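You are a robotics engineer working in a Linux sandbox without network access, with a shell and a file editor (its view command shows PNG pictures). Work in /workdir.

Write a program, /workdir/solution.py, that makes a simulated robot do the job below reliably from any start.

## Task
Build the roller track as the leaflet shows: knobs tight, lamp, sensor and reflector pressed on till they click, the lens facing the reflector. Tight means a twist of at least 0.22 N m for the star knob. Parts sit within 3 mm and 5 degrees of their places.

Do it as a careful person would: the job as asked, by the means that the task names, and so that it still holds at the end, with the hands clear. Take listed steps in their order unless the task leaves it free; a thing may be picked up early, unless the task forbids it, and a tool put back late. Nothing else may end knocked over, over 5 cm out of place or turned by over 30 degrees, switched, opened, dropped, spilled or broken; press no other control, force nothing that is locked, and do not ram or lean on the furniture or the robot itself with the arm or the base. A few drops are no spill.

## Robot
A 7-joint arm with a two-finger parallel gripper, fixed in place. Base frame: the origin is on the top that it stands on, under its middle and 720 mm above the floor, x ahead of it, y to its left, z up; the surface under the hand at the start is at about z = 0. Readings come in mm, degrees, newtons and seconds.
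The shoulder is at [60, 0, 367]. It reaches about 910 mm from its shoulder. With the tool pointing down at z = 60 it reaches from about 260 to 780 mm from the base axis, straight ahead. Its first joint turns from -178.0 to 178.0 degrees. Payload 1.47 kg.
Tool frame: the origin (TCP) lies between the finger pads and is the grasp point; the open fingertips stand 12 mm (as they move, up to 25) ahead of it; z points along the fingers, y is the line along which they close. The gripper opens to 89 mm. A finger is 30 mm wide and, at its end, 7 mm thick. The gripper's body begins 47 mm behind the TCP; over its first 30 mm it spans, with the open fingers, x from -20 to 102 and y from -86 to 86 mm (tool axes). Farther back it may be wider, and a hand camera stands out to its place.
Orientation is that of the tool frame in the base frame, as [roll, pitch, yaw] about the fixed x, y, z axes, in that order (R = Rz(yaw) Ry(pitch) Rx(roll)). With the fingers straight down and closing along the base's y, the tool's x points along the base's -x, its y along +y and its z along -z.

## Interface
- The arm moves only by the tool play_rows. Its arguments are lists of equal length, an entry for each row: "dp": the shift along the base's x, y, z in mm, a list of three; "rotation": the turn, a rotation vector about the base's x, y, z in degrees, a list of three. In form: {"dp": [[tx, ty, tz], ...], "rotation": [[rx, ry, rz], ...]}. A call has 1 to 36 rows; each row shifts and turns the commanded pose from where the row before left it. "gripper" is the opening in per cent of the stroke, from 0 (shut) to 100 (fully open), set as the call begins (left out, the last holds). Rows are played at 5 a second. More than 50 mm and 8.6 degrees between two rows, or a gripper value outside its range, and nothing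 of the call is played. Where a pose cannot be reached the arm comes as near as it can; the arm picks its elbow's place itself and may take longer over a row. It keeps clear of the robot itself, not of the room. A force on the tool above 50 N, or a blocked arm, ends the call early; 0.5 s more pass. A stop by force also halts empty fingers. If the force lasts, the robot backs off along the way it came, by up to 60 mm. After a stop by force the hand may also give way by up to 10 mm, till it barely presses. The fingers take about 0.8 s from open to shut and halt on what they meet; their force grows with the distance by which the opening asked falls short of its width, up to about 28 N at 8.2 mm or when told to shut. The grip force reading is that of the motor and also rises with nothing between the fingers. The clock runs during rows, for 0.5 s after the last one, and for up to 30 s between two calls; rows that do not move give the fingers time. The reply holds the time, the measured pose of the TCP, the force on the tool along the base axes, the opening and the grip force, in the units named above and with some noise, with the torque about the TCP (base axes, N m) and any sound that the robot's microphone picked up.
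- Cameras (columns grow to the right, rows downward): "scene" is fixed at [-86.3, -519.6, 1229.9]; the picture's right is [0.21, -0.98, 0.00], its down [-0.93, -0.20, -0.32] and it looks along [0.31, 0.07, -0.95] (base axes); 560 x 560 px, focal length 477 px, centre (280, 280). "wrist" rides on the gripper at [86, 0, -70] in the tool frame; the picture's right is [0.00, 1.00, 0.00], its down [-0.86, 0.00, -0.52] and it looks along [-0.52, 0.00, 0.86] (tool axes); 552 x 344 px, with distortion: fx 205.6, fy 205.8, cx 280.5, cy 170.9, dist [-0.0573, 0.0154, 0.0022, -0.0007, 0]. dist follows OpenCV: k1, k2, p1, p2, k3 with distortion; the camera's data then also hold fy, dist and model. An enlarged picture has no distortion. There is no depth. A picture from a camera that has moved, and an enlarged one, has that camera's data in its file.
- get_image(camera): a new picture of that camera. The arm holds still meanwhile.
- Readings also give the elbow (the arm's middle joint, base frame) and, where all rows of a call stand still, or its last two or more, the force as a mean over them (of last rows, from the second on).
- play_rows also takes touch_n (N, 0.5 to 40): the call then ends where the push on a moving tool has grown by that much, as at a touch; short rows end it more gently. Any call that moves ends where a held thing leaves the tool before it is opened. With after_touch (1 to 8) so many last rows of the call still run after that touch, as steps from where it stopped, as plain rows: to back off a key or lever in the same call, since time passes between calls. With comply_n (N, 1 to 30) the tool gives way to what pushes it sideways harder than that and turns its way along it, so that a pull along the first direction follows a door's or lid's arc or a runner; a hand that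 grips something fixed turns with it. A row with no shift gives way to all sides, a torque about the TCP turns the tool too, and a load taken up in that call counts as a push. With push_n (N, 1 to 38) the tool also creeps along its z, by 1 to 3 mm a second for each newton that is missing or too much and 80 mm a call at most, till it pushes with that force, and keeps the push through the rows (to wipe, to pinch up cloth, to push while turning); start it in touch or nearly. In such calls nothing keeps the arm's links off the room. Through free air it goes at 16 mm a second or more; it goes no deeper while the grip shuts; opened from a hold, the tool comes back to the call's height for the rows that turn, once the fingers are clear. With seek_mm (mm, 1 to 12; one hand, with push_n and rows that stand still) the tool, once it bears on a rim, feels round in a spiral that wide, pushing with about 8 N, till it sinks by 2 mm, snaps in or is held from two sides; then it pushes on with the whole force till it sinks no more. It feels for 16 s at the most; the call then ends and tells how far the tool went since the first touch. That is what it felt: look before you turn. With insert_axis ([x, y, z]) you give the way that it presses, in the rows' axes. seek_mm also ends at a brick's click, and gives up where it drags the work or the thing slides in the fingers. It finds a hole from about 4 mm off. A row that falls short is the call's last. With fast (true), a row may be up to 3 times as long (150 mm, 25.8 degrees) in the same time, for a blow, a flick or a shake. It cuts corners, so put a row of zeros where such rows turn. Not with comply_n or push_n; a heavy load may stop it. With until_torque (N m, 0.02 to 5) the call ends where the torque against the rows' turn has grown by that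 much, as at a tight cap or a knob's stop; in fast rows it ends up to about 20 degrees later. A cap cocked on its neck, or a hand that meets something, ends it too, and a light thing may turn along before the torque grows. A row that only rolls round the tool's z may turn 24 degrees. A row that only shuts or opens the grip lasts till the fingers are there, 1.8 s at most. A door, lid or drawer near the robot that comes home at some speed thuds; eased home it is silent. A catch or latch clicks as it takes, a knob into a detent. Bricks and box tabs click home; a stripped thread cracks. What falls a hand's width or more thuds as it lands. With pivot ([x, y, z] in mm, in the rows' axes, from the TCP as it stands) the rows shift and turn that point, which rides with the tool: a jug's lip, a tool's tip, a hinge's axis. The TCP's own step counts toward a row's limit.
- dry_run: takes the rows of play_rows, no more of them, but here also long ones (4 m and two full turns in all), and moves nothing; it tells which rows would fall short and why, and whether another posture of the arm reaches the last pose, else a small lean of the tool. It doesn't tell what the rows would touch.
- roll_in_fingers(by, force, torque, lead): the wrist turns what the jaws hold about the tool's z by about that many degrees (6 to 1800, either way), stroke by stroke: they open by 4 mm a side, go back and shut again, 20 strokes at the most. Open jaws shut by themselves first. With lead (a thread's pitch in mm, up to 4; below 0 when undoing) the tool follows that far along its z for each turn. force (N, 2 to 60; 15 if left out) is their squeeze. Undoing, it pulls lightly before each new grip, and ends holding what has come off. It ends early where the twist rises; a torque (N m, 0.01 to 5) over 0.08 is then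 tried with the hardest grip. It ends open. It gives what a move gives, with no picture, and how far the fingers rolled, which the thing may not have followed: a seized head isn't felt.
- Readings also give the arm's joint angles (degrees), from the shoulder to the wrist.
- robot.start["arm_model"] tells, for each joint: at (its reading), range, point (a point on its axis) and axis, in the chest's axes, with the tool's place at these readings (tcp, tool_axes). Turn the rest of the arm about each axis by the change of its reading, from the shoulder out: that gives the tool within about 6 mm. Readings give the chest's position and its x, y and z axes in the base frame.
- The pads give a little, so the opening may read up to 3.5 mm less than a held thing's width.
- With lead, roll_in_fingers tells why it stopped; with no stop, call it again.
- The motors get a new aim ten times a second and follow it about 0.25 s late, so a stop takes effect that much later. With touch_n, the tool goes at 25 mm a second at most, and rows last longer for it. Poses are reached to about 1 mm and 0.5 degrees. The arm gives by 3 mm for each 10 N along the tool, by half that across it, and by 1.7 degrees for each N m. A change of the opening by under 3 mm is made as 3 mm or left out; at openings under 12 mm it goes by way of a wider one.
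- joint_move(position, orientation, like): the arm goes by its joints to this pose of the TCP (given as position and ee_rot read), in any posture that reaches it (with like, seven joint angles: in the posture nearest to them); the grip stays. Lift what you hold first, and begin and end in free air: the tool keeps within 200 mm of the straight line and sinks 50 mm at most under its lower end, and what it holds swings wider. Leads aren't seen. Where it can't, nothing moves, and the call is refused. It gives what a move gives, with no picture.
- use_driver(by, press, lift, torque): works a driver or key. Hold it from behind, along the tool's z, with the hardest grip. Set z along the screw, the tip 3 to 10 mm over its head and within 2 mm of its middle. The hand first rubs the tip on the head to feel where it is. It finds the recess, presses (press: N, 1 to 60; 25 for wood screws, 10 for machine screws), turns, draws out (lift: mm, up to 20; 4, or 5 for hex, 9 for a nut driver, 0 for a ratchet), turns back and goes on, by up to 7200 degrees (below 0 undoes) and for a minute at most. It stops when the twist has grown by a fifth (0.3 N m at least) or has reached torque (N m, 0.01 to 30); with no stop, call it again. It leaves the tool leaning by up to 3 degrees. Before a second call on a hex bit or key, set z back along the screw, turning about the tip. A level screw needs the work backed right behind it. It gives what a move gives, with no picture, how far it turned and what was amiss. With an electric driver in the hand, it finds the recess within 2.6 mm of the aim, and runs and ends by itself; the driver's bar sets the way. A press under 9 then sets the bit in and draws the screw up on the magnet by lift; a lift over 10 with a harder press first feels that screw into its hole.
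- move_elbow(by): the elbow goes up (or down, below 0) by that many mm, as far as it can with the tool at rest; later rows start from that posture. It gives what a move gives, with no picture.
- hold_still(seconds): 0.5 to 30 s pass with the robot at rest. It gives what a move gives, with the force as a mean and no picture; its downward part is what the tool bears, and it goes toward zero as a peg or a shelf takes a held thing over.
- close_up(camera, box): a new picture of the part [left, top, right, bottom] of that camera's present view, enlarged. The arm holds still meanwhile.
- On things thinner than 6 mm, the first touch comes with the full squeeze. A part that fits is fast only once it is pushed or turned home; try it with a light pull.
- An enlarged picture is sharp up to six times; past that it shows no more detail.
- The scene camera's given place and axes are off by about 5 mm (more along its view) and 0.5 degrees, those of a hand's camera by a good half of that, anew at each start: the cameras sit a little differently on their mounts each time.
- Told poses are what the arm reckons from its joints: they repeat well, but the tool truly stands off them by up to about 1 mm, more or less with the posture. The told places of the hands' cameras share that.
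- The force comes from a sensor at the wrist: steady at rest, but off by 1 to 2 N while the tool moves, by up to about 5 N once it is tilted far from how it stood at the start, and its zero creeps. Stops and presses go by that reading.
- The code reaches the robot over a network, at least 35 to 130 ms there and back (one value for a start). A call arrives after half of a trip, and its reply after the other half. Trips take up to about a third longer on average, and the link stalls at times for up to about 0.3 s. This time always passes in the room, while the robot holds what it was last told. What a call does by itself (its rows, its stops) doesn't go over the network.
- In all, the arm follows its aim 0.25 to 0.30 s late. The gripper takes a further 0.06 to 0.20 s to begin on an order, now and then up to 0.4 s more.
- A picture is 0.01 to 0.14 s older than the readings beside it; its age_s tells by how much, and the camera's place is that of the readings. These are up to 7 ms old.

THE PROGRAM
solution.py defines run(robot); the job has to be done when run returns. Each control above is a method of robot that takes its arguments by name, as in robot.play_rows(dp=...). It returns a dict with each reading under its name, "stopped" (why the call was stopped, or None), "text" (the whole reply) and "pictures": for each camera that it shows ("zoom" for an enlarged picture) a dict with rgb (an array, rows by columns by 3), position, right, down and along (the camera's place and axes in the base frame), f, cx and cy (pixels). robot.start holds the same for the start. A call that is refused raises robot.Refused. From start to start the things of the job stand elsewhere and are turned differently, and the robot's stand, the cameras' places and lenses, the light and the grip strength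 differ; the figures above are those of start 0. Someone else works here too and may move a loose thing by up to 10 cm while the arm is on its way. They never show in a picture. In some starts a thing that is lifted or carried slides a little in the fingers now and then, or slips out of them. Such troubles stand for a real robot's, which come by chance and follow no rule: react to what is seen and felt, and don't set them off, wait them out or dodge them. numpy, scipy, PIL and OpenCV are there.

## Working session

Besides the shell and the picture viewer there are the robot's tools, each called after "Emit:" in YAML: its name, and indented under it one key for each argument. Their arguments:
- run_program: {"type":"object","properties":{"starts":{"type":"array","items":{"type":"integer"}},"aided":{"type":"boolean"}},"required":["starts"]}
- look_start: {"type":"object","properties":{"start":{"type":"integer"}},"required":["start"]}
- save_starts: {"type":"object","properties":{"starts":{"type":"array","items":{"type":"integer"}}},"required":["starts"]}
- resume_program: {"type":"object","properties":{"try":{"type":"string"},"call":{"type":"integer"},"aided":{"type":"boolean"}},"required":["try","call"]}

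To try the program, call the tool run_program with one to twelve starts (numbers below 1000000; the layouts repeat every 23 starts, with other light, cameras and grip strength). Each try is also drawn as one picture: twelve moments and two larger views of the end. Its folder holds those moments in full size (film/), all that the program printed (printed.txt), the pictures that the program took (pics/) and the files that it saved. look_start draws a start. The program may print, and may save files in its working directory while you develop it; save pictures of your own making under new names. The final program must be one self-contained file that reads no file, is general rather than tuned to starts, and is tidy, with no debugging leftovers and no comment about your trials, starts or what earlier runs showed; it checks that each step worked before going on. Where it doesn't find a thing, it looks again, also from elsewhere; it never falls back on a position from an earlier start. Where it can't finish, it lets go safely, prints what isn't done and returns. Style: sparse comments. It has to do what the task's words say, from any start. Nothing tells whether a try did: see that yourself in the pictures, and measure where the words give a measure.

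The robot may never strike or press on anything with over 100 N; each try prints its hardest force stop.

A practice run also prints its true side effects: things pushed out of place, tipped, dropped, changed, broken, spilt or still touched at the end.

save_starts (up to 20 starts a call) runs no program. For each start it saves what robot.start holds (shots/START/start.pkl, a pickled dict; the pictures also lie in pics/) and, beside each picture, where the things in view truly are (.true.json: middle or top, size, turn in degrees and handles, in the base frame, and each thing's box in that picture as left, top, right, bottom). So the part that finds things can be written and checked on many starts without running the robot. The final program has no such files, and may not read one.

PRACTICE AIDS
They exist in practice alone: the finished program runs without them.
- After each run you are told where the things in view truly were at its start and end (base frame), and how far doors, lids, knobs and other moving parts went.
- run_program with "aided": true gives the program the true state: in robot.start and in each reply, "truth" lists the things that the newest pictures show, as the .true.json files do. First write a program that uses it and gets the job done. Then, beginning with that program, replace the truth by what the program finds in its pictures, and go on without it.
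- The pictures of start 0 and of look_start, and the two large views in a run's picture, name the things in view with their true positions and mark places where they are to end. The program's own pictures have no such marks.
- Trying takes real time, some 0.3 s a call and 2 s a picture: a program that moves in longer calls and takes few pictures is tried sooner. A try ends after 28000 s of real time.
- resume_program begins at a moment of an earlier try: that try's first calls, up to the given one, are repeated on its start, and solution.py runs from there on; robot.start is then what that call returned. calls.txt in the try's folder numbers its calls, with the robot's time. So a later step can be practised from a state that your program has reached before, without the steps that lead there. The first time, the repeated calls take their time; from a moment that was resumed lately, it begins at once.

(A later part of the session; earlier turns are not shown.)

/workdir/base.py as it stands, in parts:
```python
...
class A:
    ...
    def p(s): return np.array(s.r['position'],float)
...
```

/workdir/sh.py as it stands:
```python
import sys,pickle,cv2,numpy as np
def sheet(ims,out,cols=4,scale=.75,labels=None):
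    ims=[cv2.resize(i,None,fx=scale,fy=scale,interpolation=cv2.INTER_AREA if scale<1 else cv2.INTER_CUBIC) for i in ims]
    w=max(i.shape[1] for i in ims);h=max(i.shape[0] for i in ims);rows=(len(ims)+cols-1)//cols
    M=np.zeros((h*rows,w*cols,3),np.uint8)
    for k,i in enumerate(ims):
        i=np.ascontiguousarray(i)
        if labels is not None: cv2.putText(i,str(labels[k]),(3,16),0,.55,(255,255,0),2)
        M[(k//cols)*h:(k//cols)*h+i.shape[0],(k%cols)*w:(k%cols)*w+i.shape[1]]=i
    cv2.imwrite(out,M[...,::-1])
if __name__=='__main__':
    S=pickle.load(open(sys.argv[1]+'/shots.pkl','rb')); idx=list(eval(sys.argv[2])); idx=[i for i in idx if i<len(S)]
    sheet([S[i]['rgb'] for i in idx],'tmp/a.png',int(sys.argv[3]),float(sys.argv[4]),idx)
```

View /workdir/tmp/b.png

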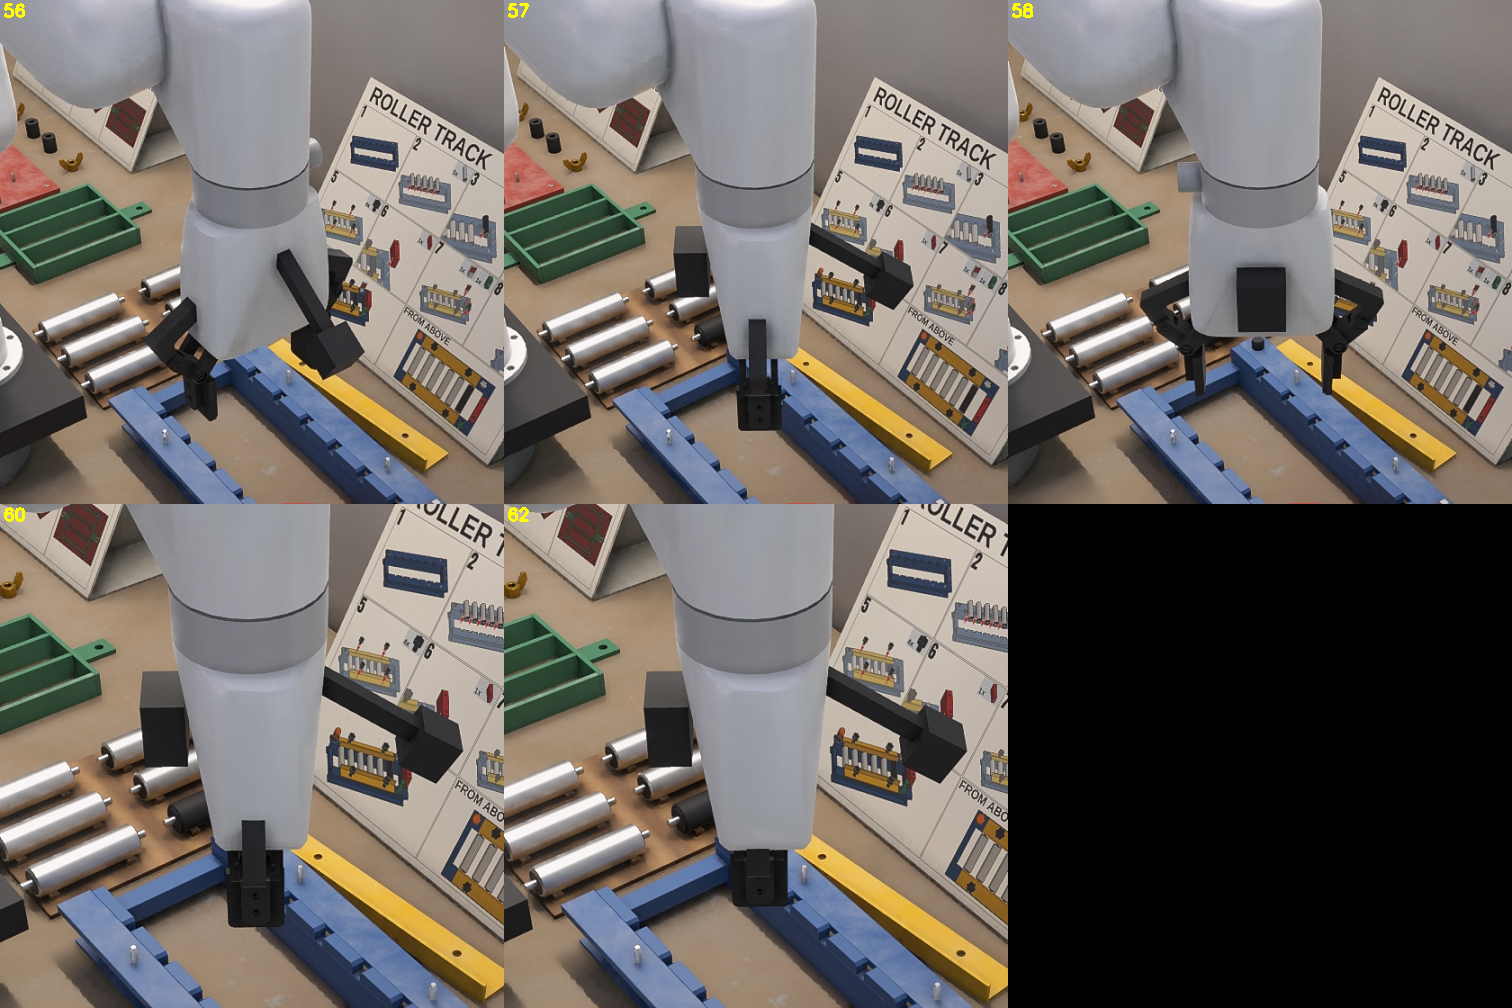

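View /workdir/tmp/a.png

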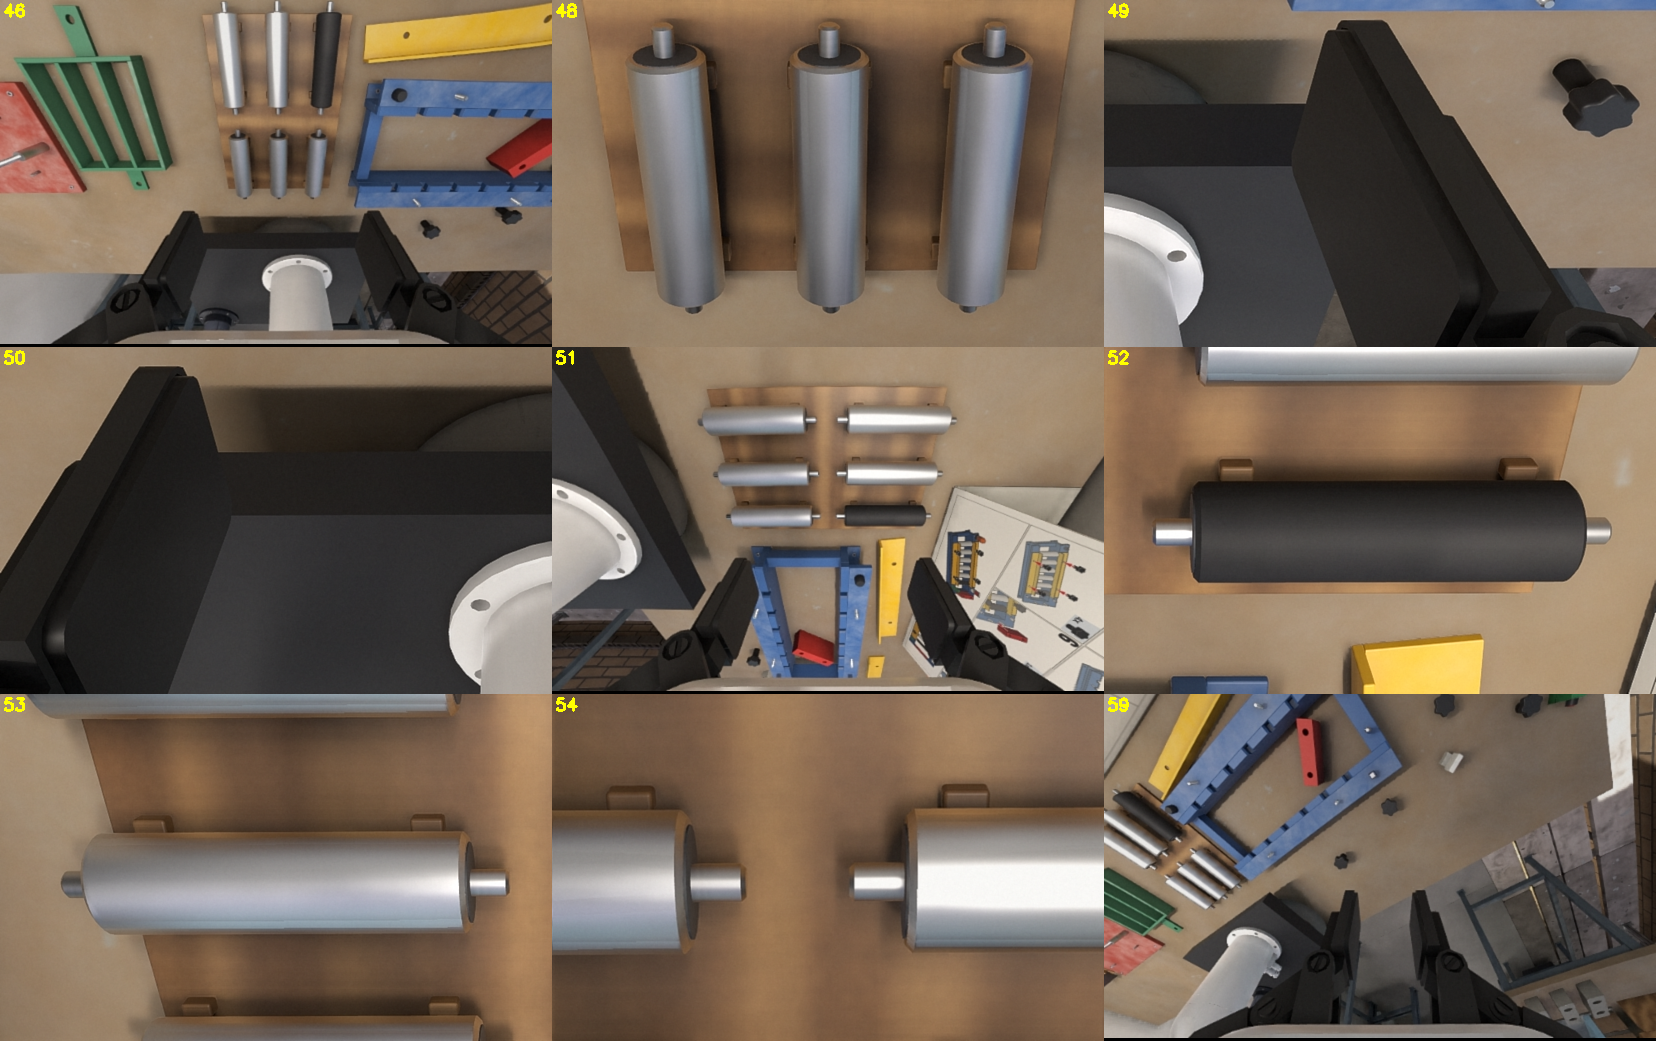

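```bash
cd /workdir; cat > tri.py <<'EOF'
import pickle,numpy as np,cv2
np.set_printoptions(precision=2,suppress=True,linewidth=150)
def load(r): return pickle.load(open(f'runs/{r}/shots.pkl','rb'))
def ray(p,u,v):
    if 'dist' in p:
        x,y=cv2.undistortPoints(np.array([[[u,v]]],float),np.array([[p['f'],0,p['cx']],[0,p['fy'],p['cy']],[0,0,1]]),np.array(p['dist']))[0,0]
    else: x,y=(u-p['cx'])/p['f'],(v-p['cy'])/p['f']
    d=np.array(p['along'])+np.array(p['right'])*x+np.array(p['down'])*y
    return d/np.linalg.norm(d)
def tri(S,obs):
    A=np.zeros((3,3));b=np.zeros(3);Ms=[]
    for i,u,v in obs:
        d=ray(S[i],u,v);M=np.eye(3)-np.outer(d,d);A+=M;b+=M@S[i]['position'];Ms.append((M,S[i]['position']))
    X=np.linalg.solve(A,b)
    return X,np.array([np.linalg.norm(M@(X-c)) for M,c in Ms])
def onz(p,u,v,z):
    d=ray(p,u,v); return p['position']+d*(z-p['position'][2])/d[2]
EOF
python3 - <<'EOF'
from tri import *
S=load('005_start7')
def sh(*pts): return [((y//174)*6+x//276,(x%276)*2,(y%174)*2) for x,y in pts]
print('stud a',tri(S,sh((958,235),(703,431),(692,628),(436,789),(964,970))))
print('stud b',tri(S,sh((405,62),(987,431),(991,629),(1247,985))))
print('stud c',tri(S,sh((964,108),(1495,259),(1244,765),(160,1137))))
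print('stud d',tri(S,sh((1222,104),(1229,424),(1512,766))))
print('peg a',tri(S,sh((697,254),(406,624),(149,795),(686,960))))
print('peg b',tri(S,sh((701,112),(1222,265),(963,745),(1536,950))))
print('sock',tri(S,sh((1484,95),(1513,415),(1421,834))))
print('pin a',tri(S,sh((570,229),(215,416),(1217,691),(164,1032),(360,1159))))
print('pin b',tri(S,sh((65,476),(1288,534),(104,892),(479,1129))))
EOF
python3 sh.py runs/005_start7 '[2,5,12,17,19,32]' 3 1
```

```text
stud a (array([ 196.84, -379.94,   63.3 ]), array([5.96, 2.27, 2.42, 2.62, 2.43]))
stud b (array([ 200.7 , -203.13,   75.39]), array([0.72, 1.51, 1.  , 1.5 ]))
stud c (array([ 368.88, -378.15,   69.69]), array([1.57, 0.58, 1.53, 0.54]))
stud d (array([ 367.82, -199.8 ,   70.72]), array([1.43, 1.37, 1.15]))
peg a (array([ 198.67, -456.23,   68.03]), array([0.65, 0.69, 1.78, 1.81]))
peg b (array([ 369.65, -455.29,   67.52]), array([2.02, 0.47, 2.23, 0.32]))
sock (array([ 367.62, -123.88,   67.08]), array([1.06, 1.49, 0.48]))
pin a (array([ 252.16, -487.6 ,   79.26]), array([0.82, 0.49, 1.39, 0.61, 0.97]))
pin b (array([ 315.03, -487.2 ,   79.95]), array([0.89, 0.99, 0.59, 0.66]))
```

View /workdir/tmp/a.png

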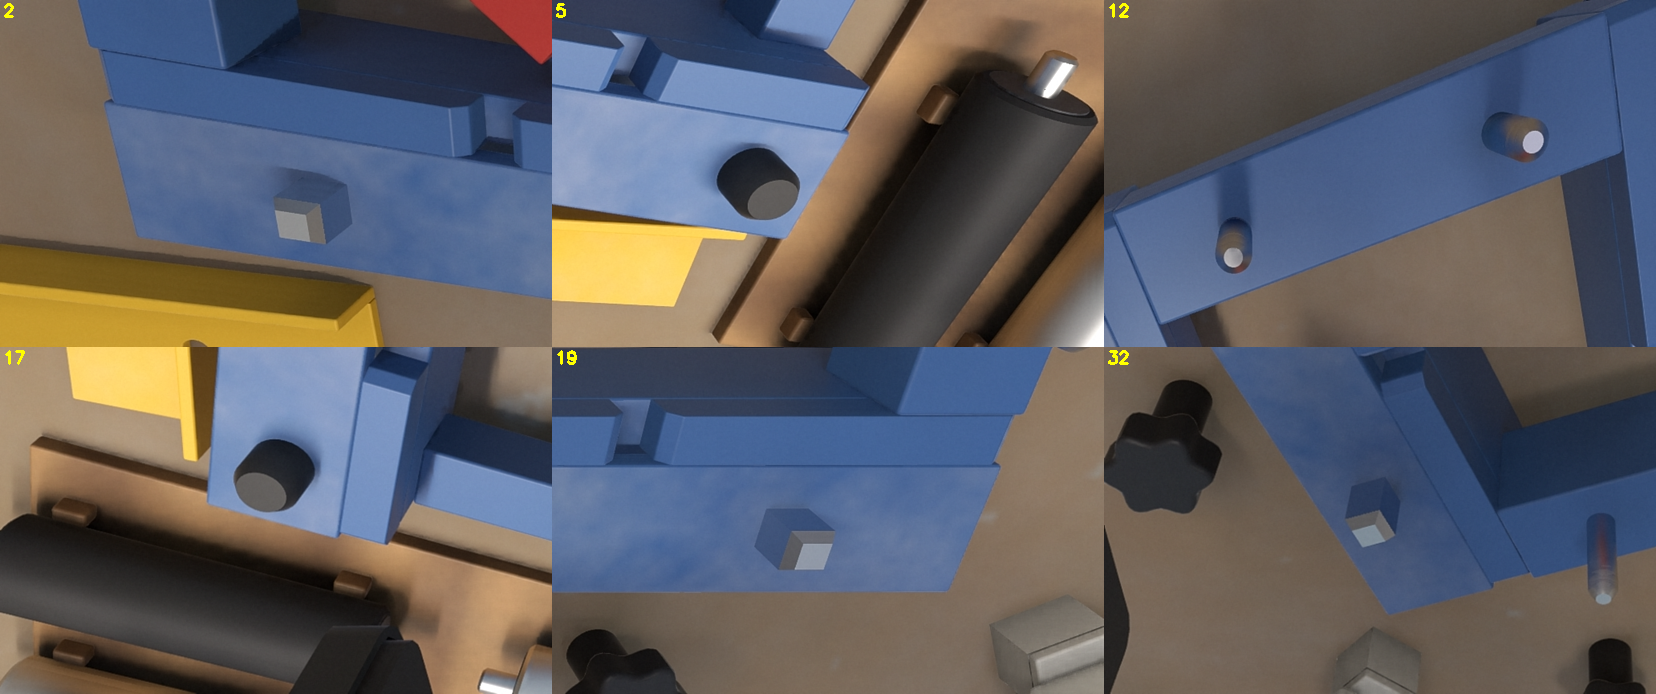

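```bash
cd /workdir; cat >> tri.py <<'EOF'
from scipy.spatial.transform import Rotation as Rot
from scipy.optimize import least_squares
def corrected(p,d):
    R=np.array([p['right'],p['down'],p['along']]).T
    q=dict(p); q['position']=p['position']+R@d[:3]; R=R@Rot.from_rotvec(np.radians(d[3:6])).as_matrix()
    q['right'],q['down'],q['along']=R.T; return q
def proj(p,X):
    c=(np.atleast_2d(X)-p['position'])@np.array([p['right'],p['down'],p['along']]).T
    x,y=c[:,0]/c[:,2],c[:,1]/c[:,2]
    if 'dist' in p:
        k1,k2,p1,p2,_=p['dist']; r2=x*x+y*y;k=1+k1*r2+k2*r2*r2
        x,y=x*k+2*p1*x*y+p2*(r2+2*x*x),y*k+p1*(r2+2*y*y)+2*p2*x*y
    return np.c_[p['cx']+p['f']*x,p['cy']+p.get('fy',p['f'])*y]
def ba(S,groups):
    X0=np.array([tri(S,g)[0] for g in groups])
    def f(x):
        r=[x[:3]/30,x[3:6]/3]
        for g,X in zip(groups,x[6:].reshape(-1,3)):
            for i,u,v in g: r.append((proj(corrected(S[i],x),X)[0]-[u,v])/2)
        return np.concatenate(r)
    s=least_squares(f,np.r_[np.zeros(6),X0.ravel()],loss='soft_l1')
    return s.x[:6],s.x[6:].reshape(-1,3),s.fun
EOF
python3 - <<'EOF'
from tri import *
S=load('005_start7')
def sh(*pts): return [((y//174)*6+x//276,(x%276)*2,(y%174)*2) for x,y in pts]
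G=[sh((958,235),(703,431),(692,628),(436,789),(964,970)),sh((405,62),(987,431),(991,629),(1247,985)),sh((964,108),(1495,259),(1244,765),(160,1137)),sh((1222,104),(1229,424),(1512,766)),
 sh((697,254),(406,624),(149,795),(686,960)),sh((701,112),(1222,265),(963,745),(1536,950)),sh((1484,95),(1513,415),(1421,834)),sh((570,229),(215,416),(1217,691),(164,1032),(360,1159)),sh((65,476),(1288,534),(104,892),(479,1129))]
G[0]=G[0][1:]
d,X,r=ba(S,G); print(d); print(X); print(np.abs(r).mean()*2)
C=[corrected(p,d) for p in S]
pickle.dump(C,open('tmp/C5.pkl','wb'))
for n,g in dict(corner_out_b=[(2,135,236)],corner_out_a=[(19,397,244),(32,287,266)],corner_in_a=[(19,447,118)],lampcorner=[(5,231,238),(17,209,157)],lampin=[(5,297,132),(17,340,190)],
   wallend=[(5,315,88),(17,388,196)], chamf=[(5,268,57),(17,408,47)], wallstop=[(19,460,68),(32,428,229)], cross=[(19,348,67),(32,396,160),(12,516,152)],cross_out=[(19,470,67),(32,431,229),(12,503,13)]).items():
    if len(g)>1: print(n,*tri(C,g))
    print('    ',n,[onz(C[i],u,v,54) for i,u,v in g])
EOF
```

```text
[-1.5  -4.29  1.95 -0.15  0.23  0.14]
[[ 197.38 -379.24   61.41]
 [ 197.66 -199.49   62.98]
 [ 369.86 -378.54   63.04]
 [ 369.59 -198.64   63.32]
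 [ 198.23 -457.56   62.47]
 [ 370.52 -456.55   60.9 ]
 [ 369.78 -120.44   58.58]
 [ 252.04 -489.23   73.12]
 [ 316.09 -488.78   73.96]]
1.2282122037273957
     corner_out_b [array([ 384.29, -498.46,   54.  ])]
corner_out_a [ 176.13 -511.66   40.14] [0.57 0.57]
     corner_out_a [array([ 183.28, -500.18,   54.  ]), array([ 185.37, -496.62,   54.  ])]
     corner_in_a [array([ 216.17, -499.17,   54.  ])]
lampcorner [ 382.52 -107.36   57.76] [0.26 0.26]
     lampcorner [array([ 384.91, -103.71,   54.  ]), array([ 383.96, -104.16,   54.  ])]
lampin [ 351.32 -104.67   54.69] [0.52 0.52]
     lampin [array([ 351.92, -103.38,   54.  ]), array([ 351.29, -104.71,   54.  ])]
wallend [ 339.63 -105.72   53.43] [0.55 0.55]
     wallend [array([ 339.68, -105.52,   54.  ]), array([ 339.28, -106.98,   54.  ])]
chamf [ 333.66 -146.28   64.41] [14.62 14.62]
     chamf [array([ 333.85, -121.08,   54.  ]), array([ 340.86, -154.92,   54.  ])]
wallstop [ 227.04 -500.18   50.47] [0.24 0.24]
     wallstop [array([ 228.12, -497.28,   54.  ]), array([ 228.81, -496.38,   54.  ])]
cross [ 226.9  -475.36   47.89] [1.22 1.17 0.19]
     cross [array([ 228.36, -472.32,   54.  ]), array([ 230.42, -468.13,   54.  ]), array([ 229.01, -476.57,   54.  ])]
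cross_out [ 226.56 -503.51   48.31] [0.52 0.63 0.23]
     cross_out [array([ 228.35, -499.4 ,   54.  ]), array([ 229.6 , -496.67,   54.  ]), array([ 228.37, -503.95,   54.  ])]
```

```bash
cd /workdir; cat >> tri.py <<'EOF'
def rect(p,o,ex,ey,W,H,res,grid=10):
    o,ex,ey=map(lambda a:np.array(a,float),(o,ex,ey))
    a,b=np.meshgrid(np.arange(W[0],W[1],1/res),np.arange(H[1],H[0],-1/res))
    uv=proj(p,o+a.reshape(-1,1)*ex+b.reshape(-1,1)*ey).astype('f4').reshape(a.shape+(2,))
    im=cv2.remap(p['rgb'],uv[...,0]-.5,uv[...,1]-.5,cv2.INTER_CUBIC).copy()
    ov=im.copy()
    for x in range(int(np.ceil(W[0]/grid)*grid),int(W[1]),grid):
        c=int(round((x-W[0])*res)); cv2.line(ov,(c,0),(c,im.shape[0]),(255,255,255),1)
    for y in range(int(np.ceil(H[0]/grid)*grid),int(H[1]),grid):
        c=int(round((H[1]-y)*res)); cv2.line(ov,(0,c),(im.shape[1],c),(255,255,255),1)
    im=cv2.addWeighted(im,.75,ov,.25,0)
    for x in range(int(np.ceil(W[0]/grid)*grid),int(W[1]),grid): cv2.putText(im,str(x),(int((x-W[0])*res)-8,im.shape[0]-3),0,.33,(255,255,0),1)
    for y in range(int(np.ceil(H[0]/grid)*grid),int(H[1]),grid): cv2.putText(im,str(y),(0,int((H[1]-y)*res)+3),0,.33,(255,255,0),1)
    return im
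EOF
python3 - <<'EOF'
from tri import *
from sh import sheet
C=pickle.load(open('tmp/C5.pkl','rb'))
o=[284,-304,48]
ims=[rect(C[i],o,[0,-1,0],[1,0,0],(u0,u0+140),(v0,v0+70),5.5) for i,u0,v0 in ((4,-190,45),(3,-10,45),(2,80,45),(19,80,-115),(21,-180,-115),(20,-10,-115),(17,-230,45),(12,120,-35))]
sheet(ims,'tmp/a.png',2,1)
EOF
```

```text
(no output)
```

View /workdir/tmp/a.png

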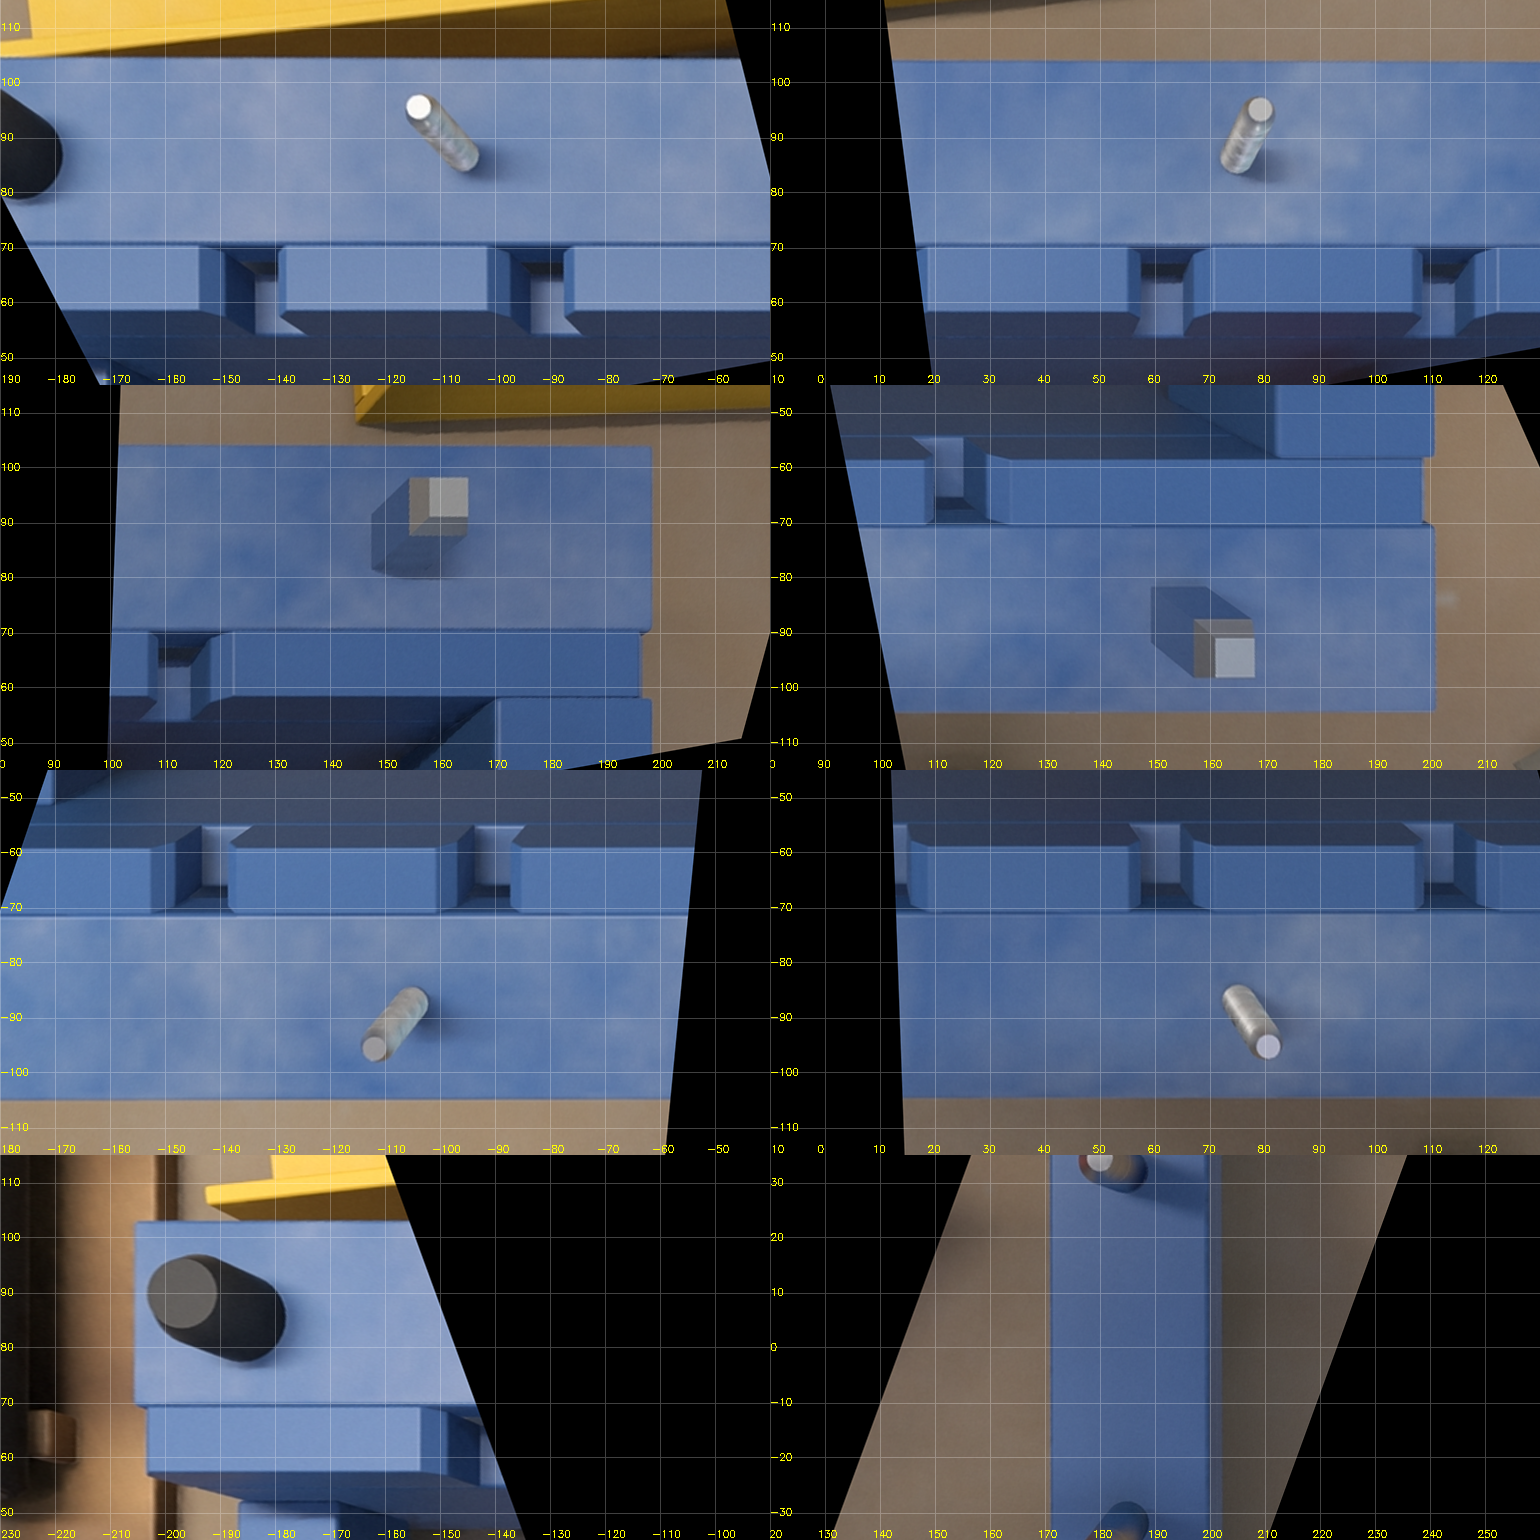

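```bash
cd /workdir; python3 - <<'EOF'
from tri import *
from sh import sheet
C=pickle.load(open('tmp/C5.pkl','rb')); S=load('005_start7')
ims=[]
for i in (55,59):
    p=C[i];R=p['R']; ims.append(rect(p,p['tcp']+R[:,0]*15,R[:,1],-R[:,2],(-20,100),(-35,65),4.6))
p=S[58];R=p['R']; ims.append(rect(p,p['tcp']-R[:,0]*5,R[:,1],-R[:,2],(-100,100),(-35,165),2.4))
p=S[57];R=p['R']; ims.append(rect(p,p['tcp'],R[:,0],-R[:,2],(-100,130),(-35,165),2.4))
p=C[52]; ims.append(rect(p,[401,-29,21],[1,0,0],[0,1,0],(-75,75),(-40,40),3.6))
p=C[53]; ims.append(rect(p,[245,33,21],[1,0,0],[0,1,0],(-75,75),(-40,40),3.6))
a=np.radians(-88); ex=[np.cos(a),np.sin(a),0]; ey=[-np.sin(a),np.cos(a),0]
ims.append(rect(C[44],[449,-622,3],ex,ey,(-155,-65),(-35,35),6)); ims.append(rect(C[45],[449,-622,3],ex,ey,(65,155),(-35,35),6)); ims.append(rect(C[39],[449,-622,3],ex,ey,(-155,-65),(-35,35),6))
sheet(ims,'tmp/a.png',3,1)
EOF
```

```text
(no output)
```

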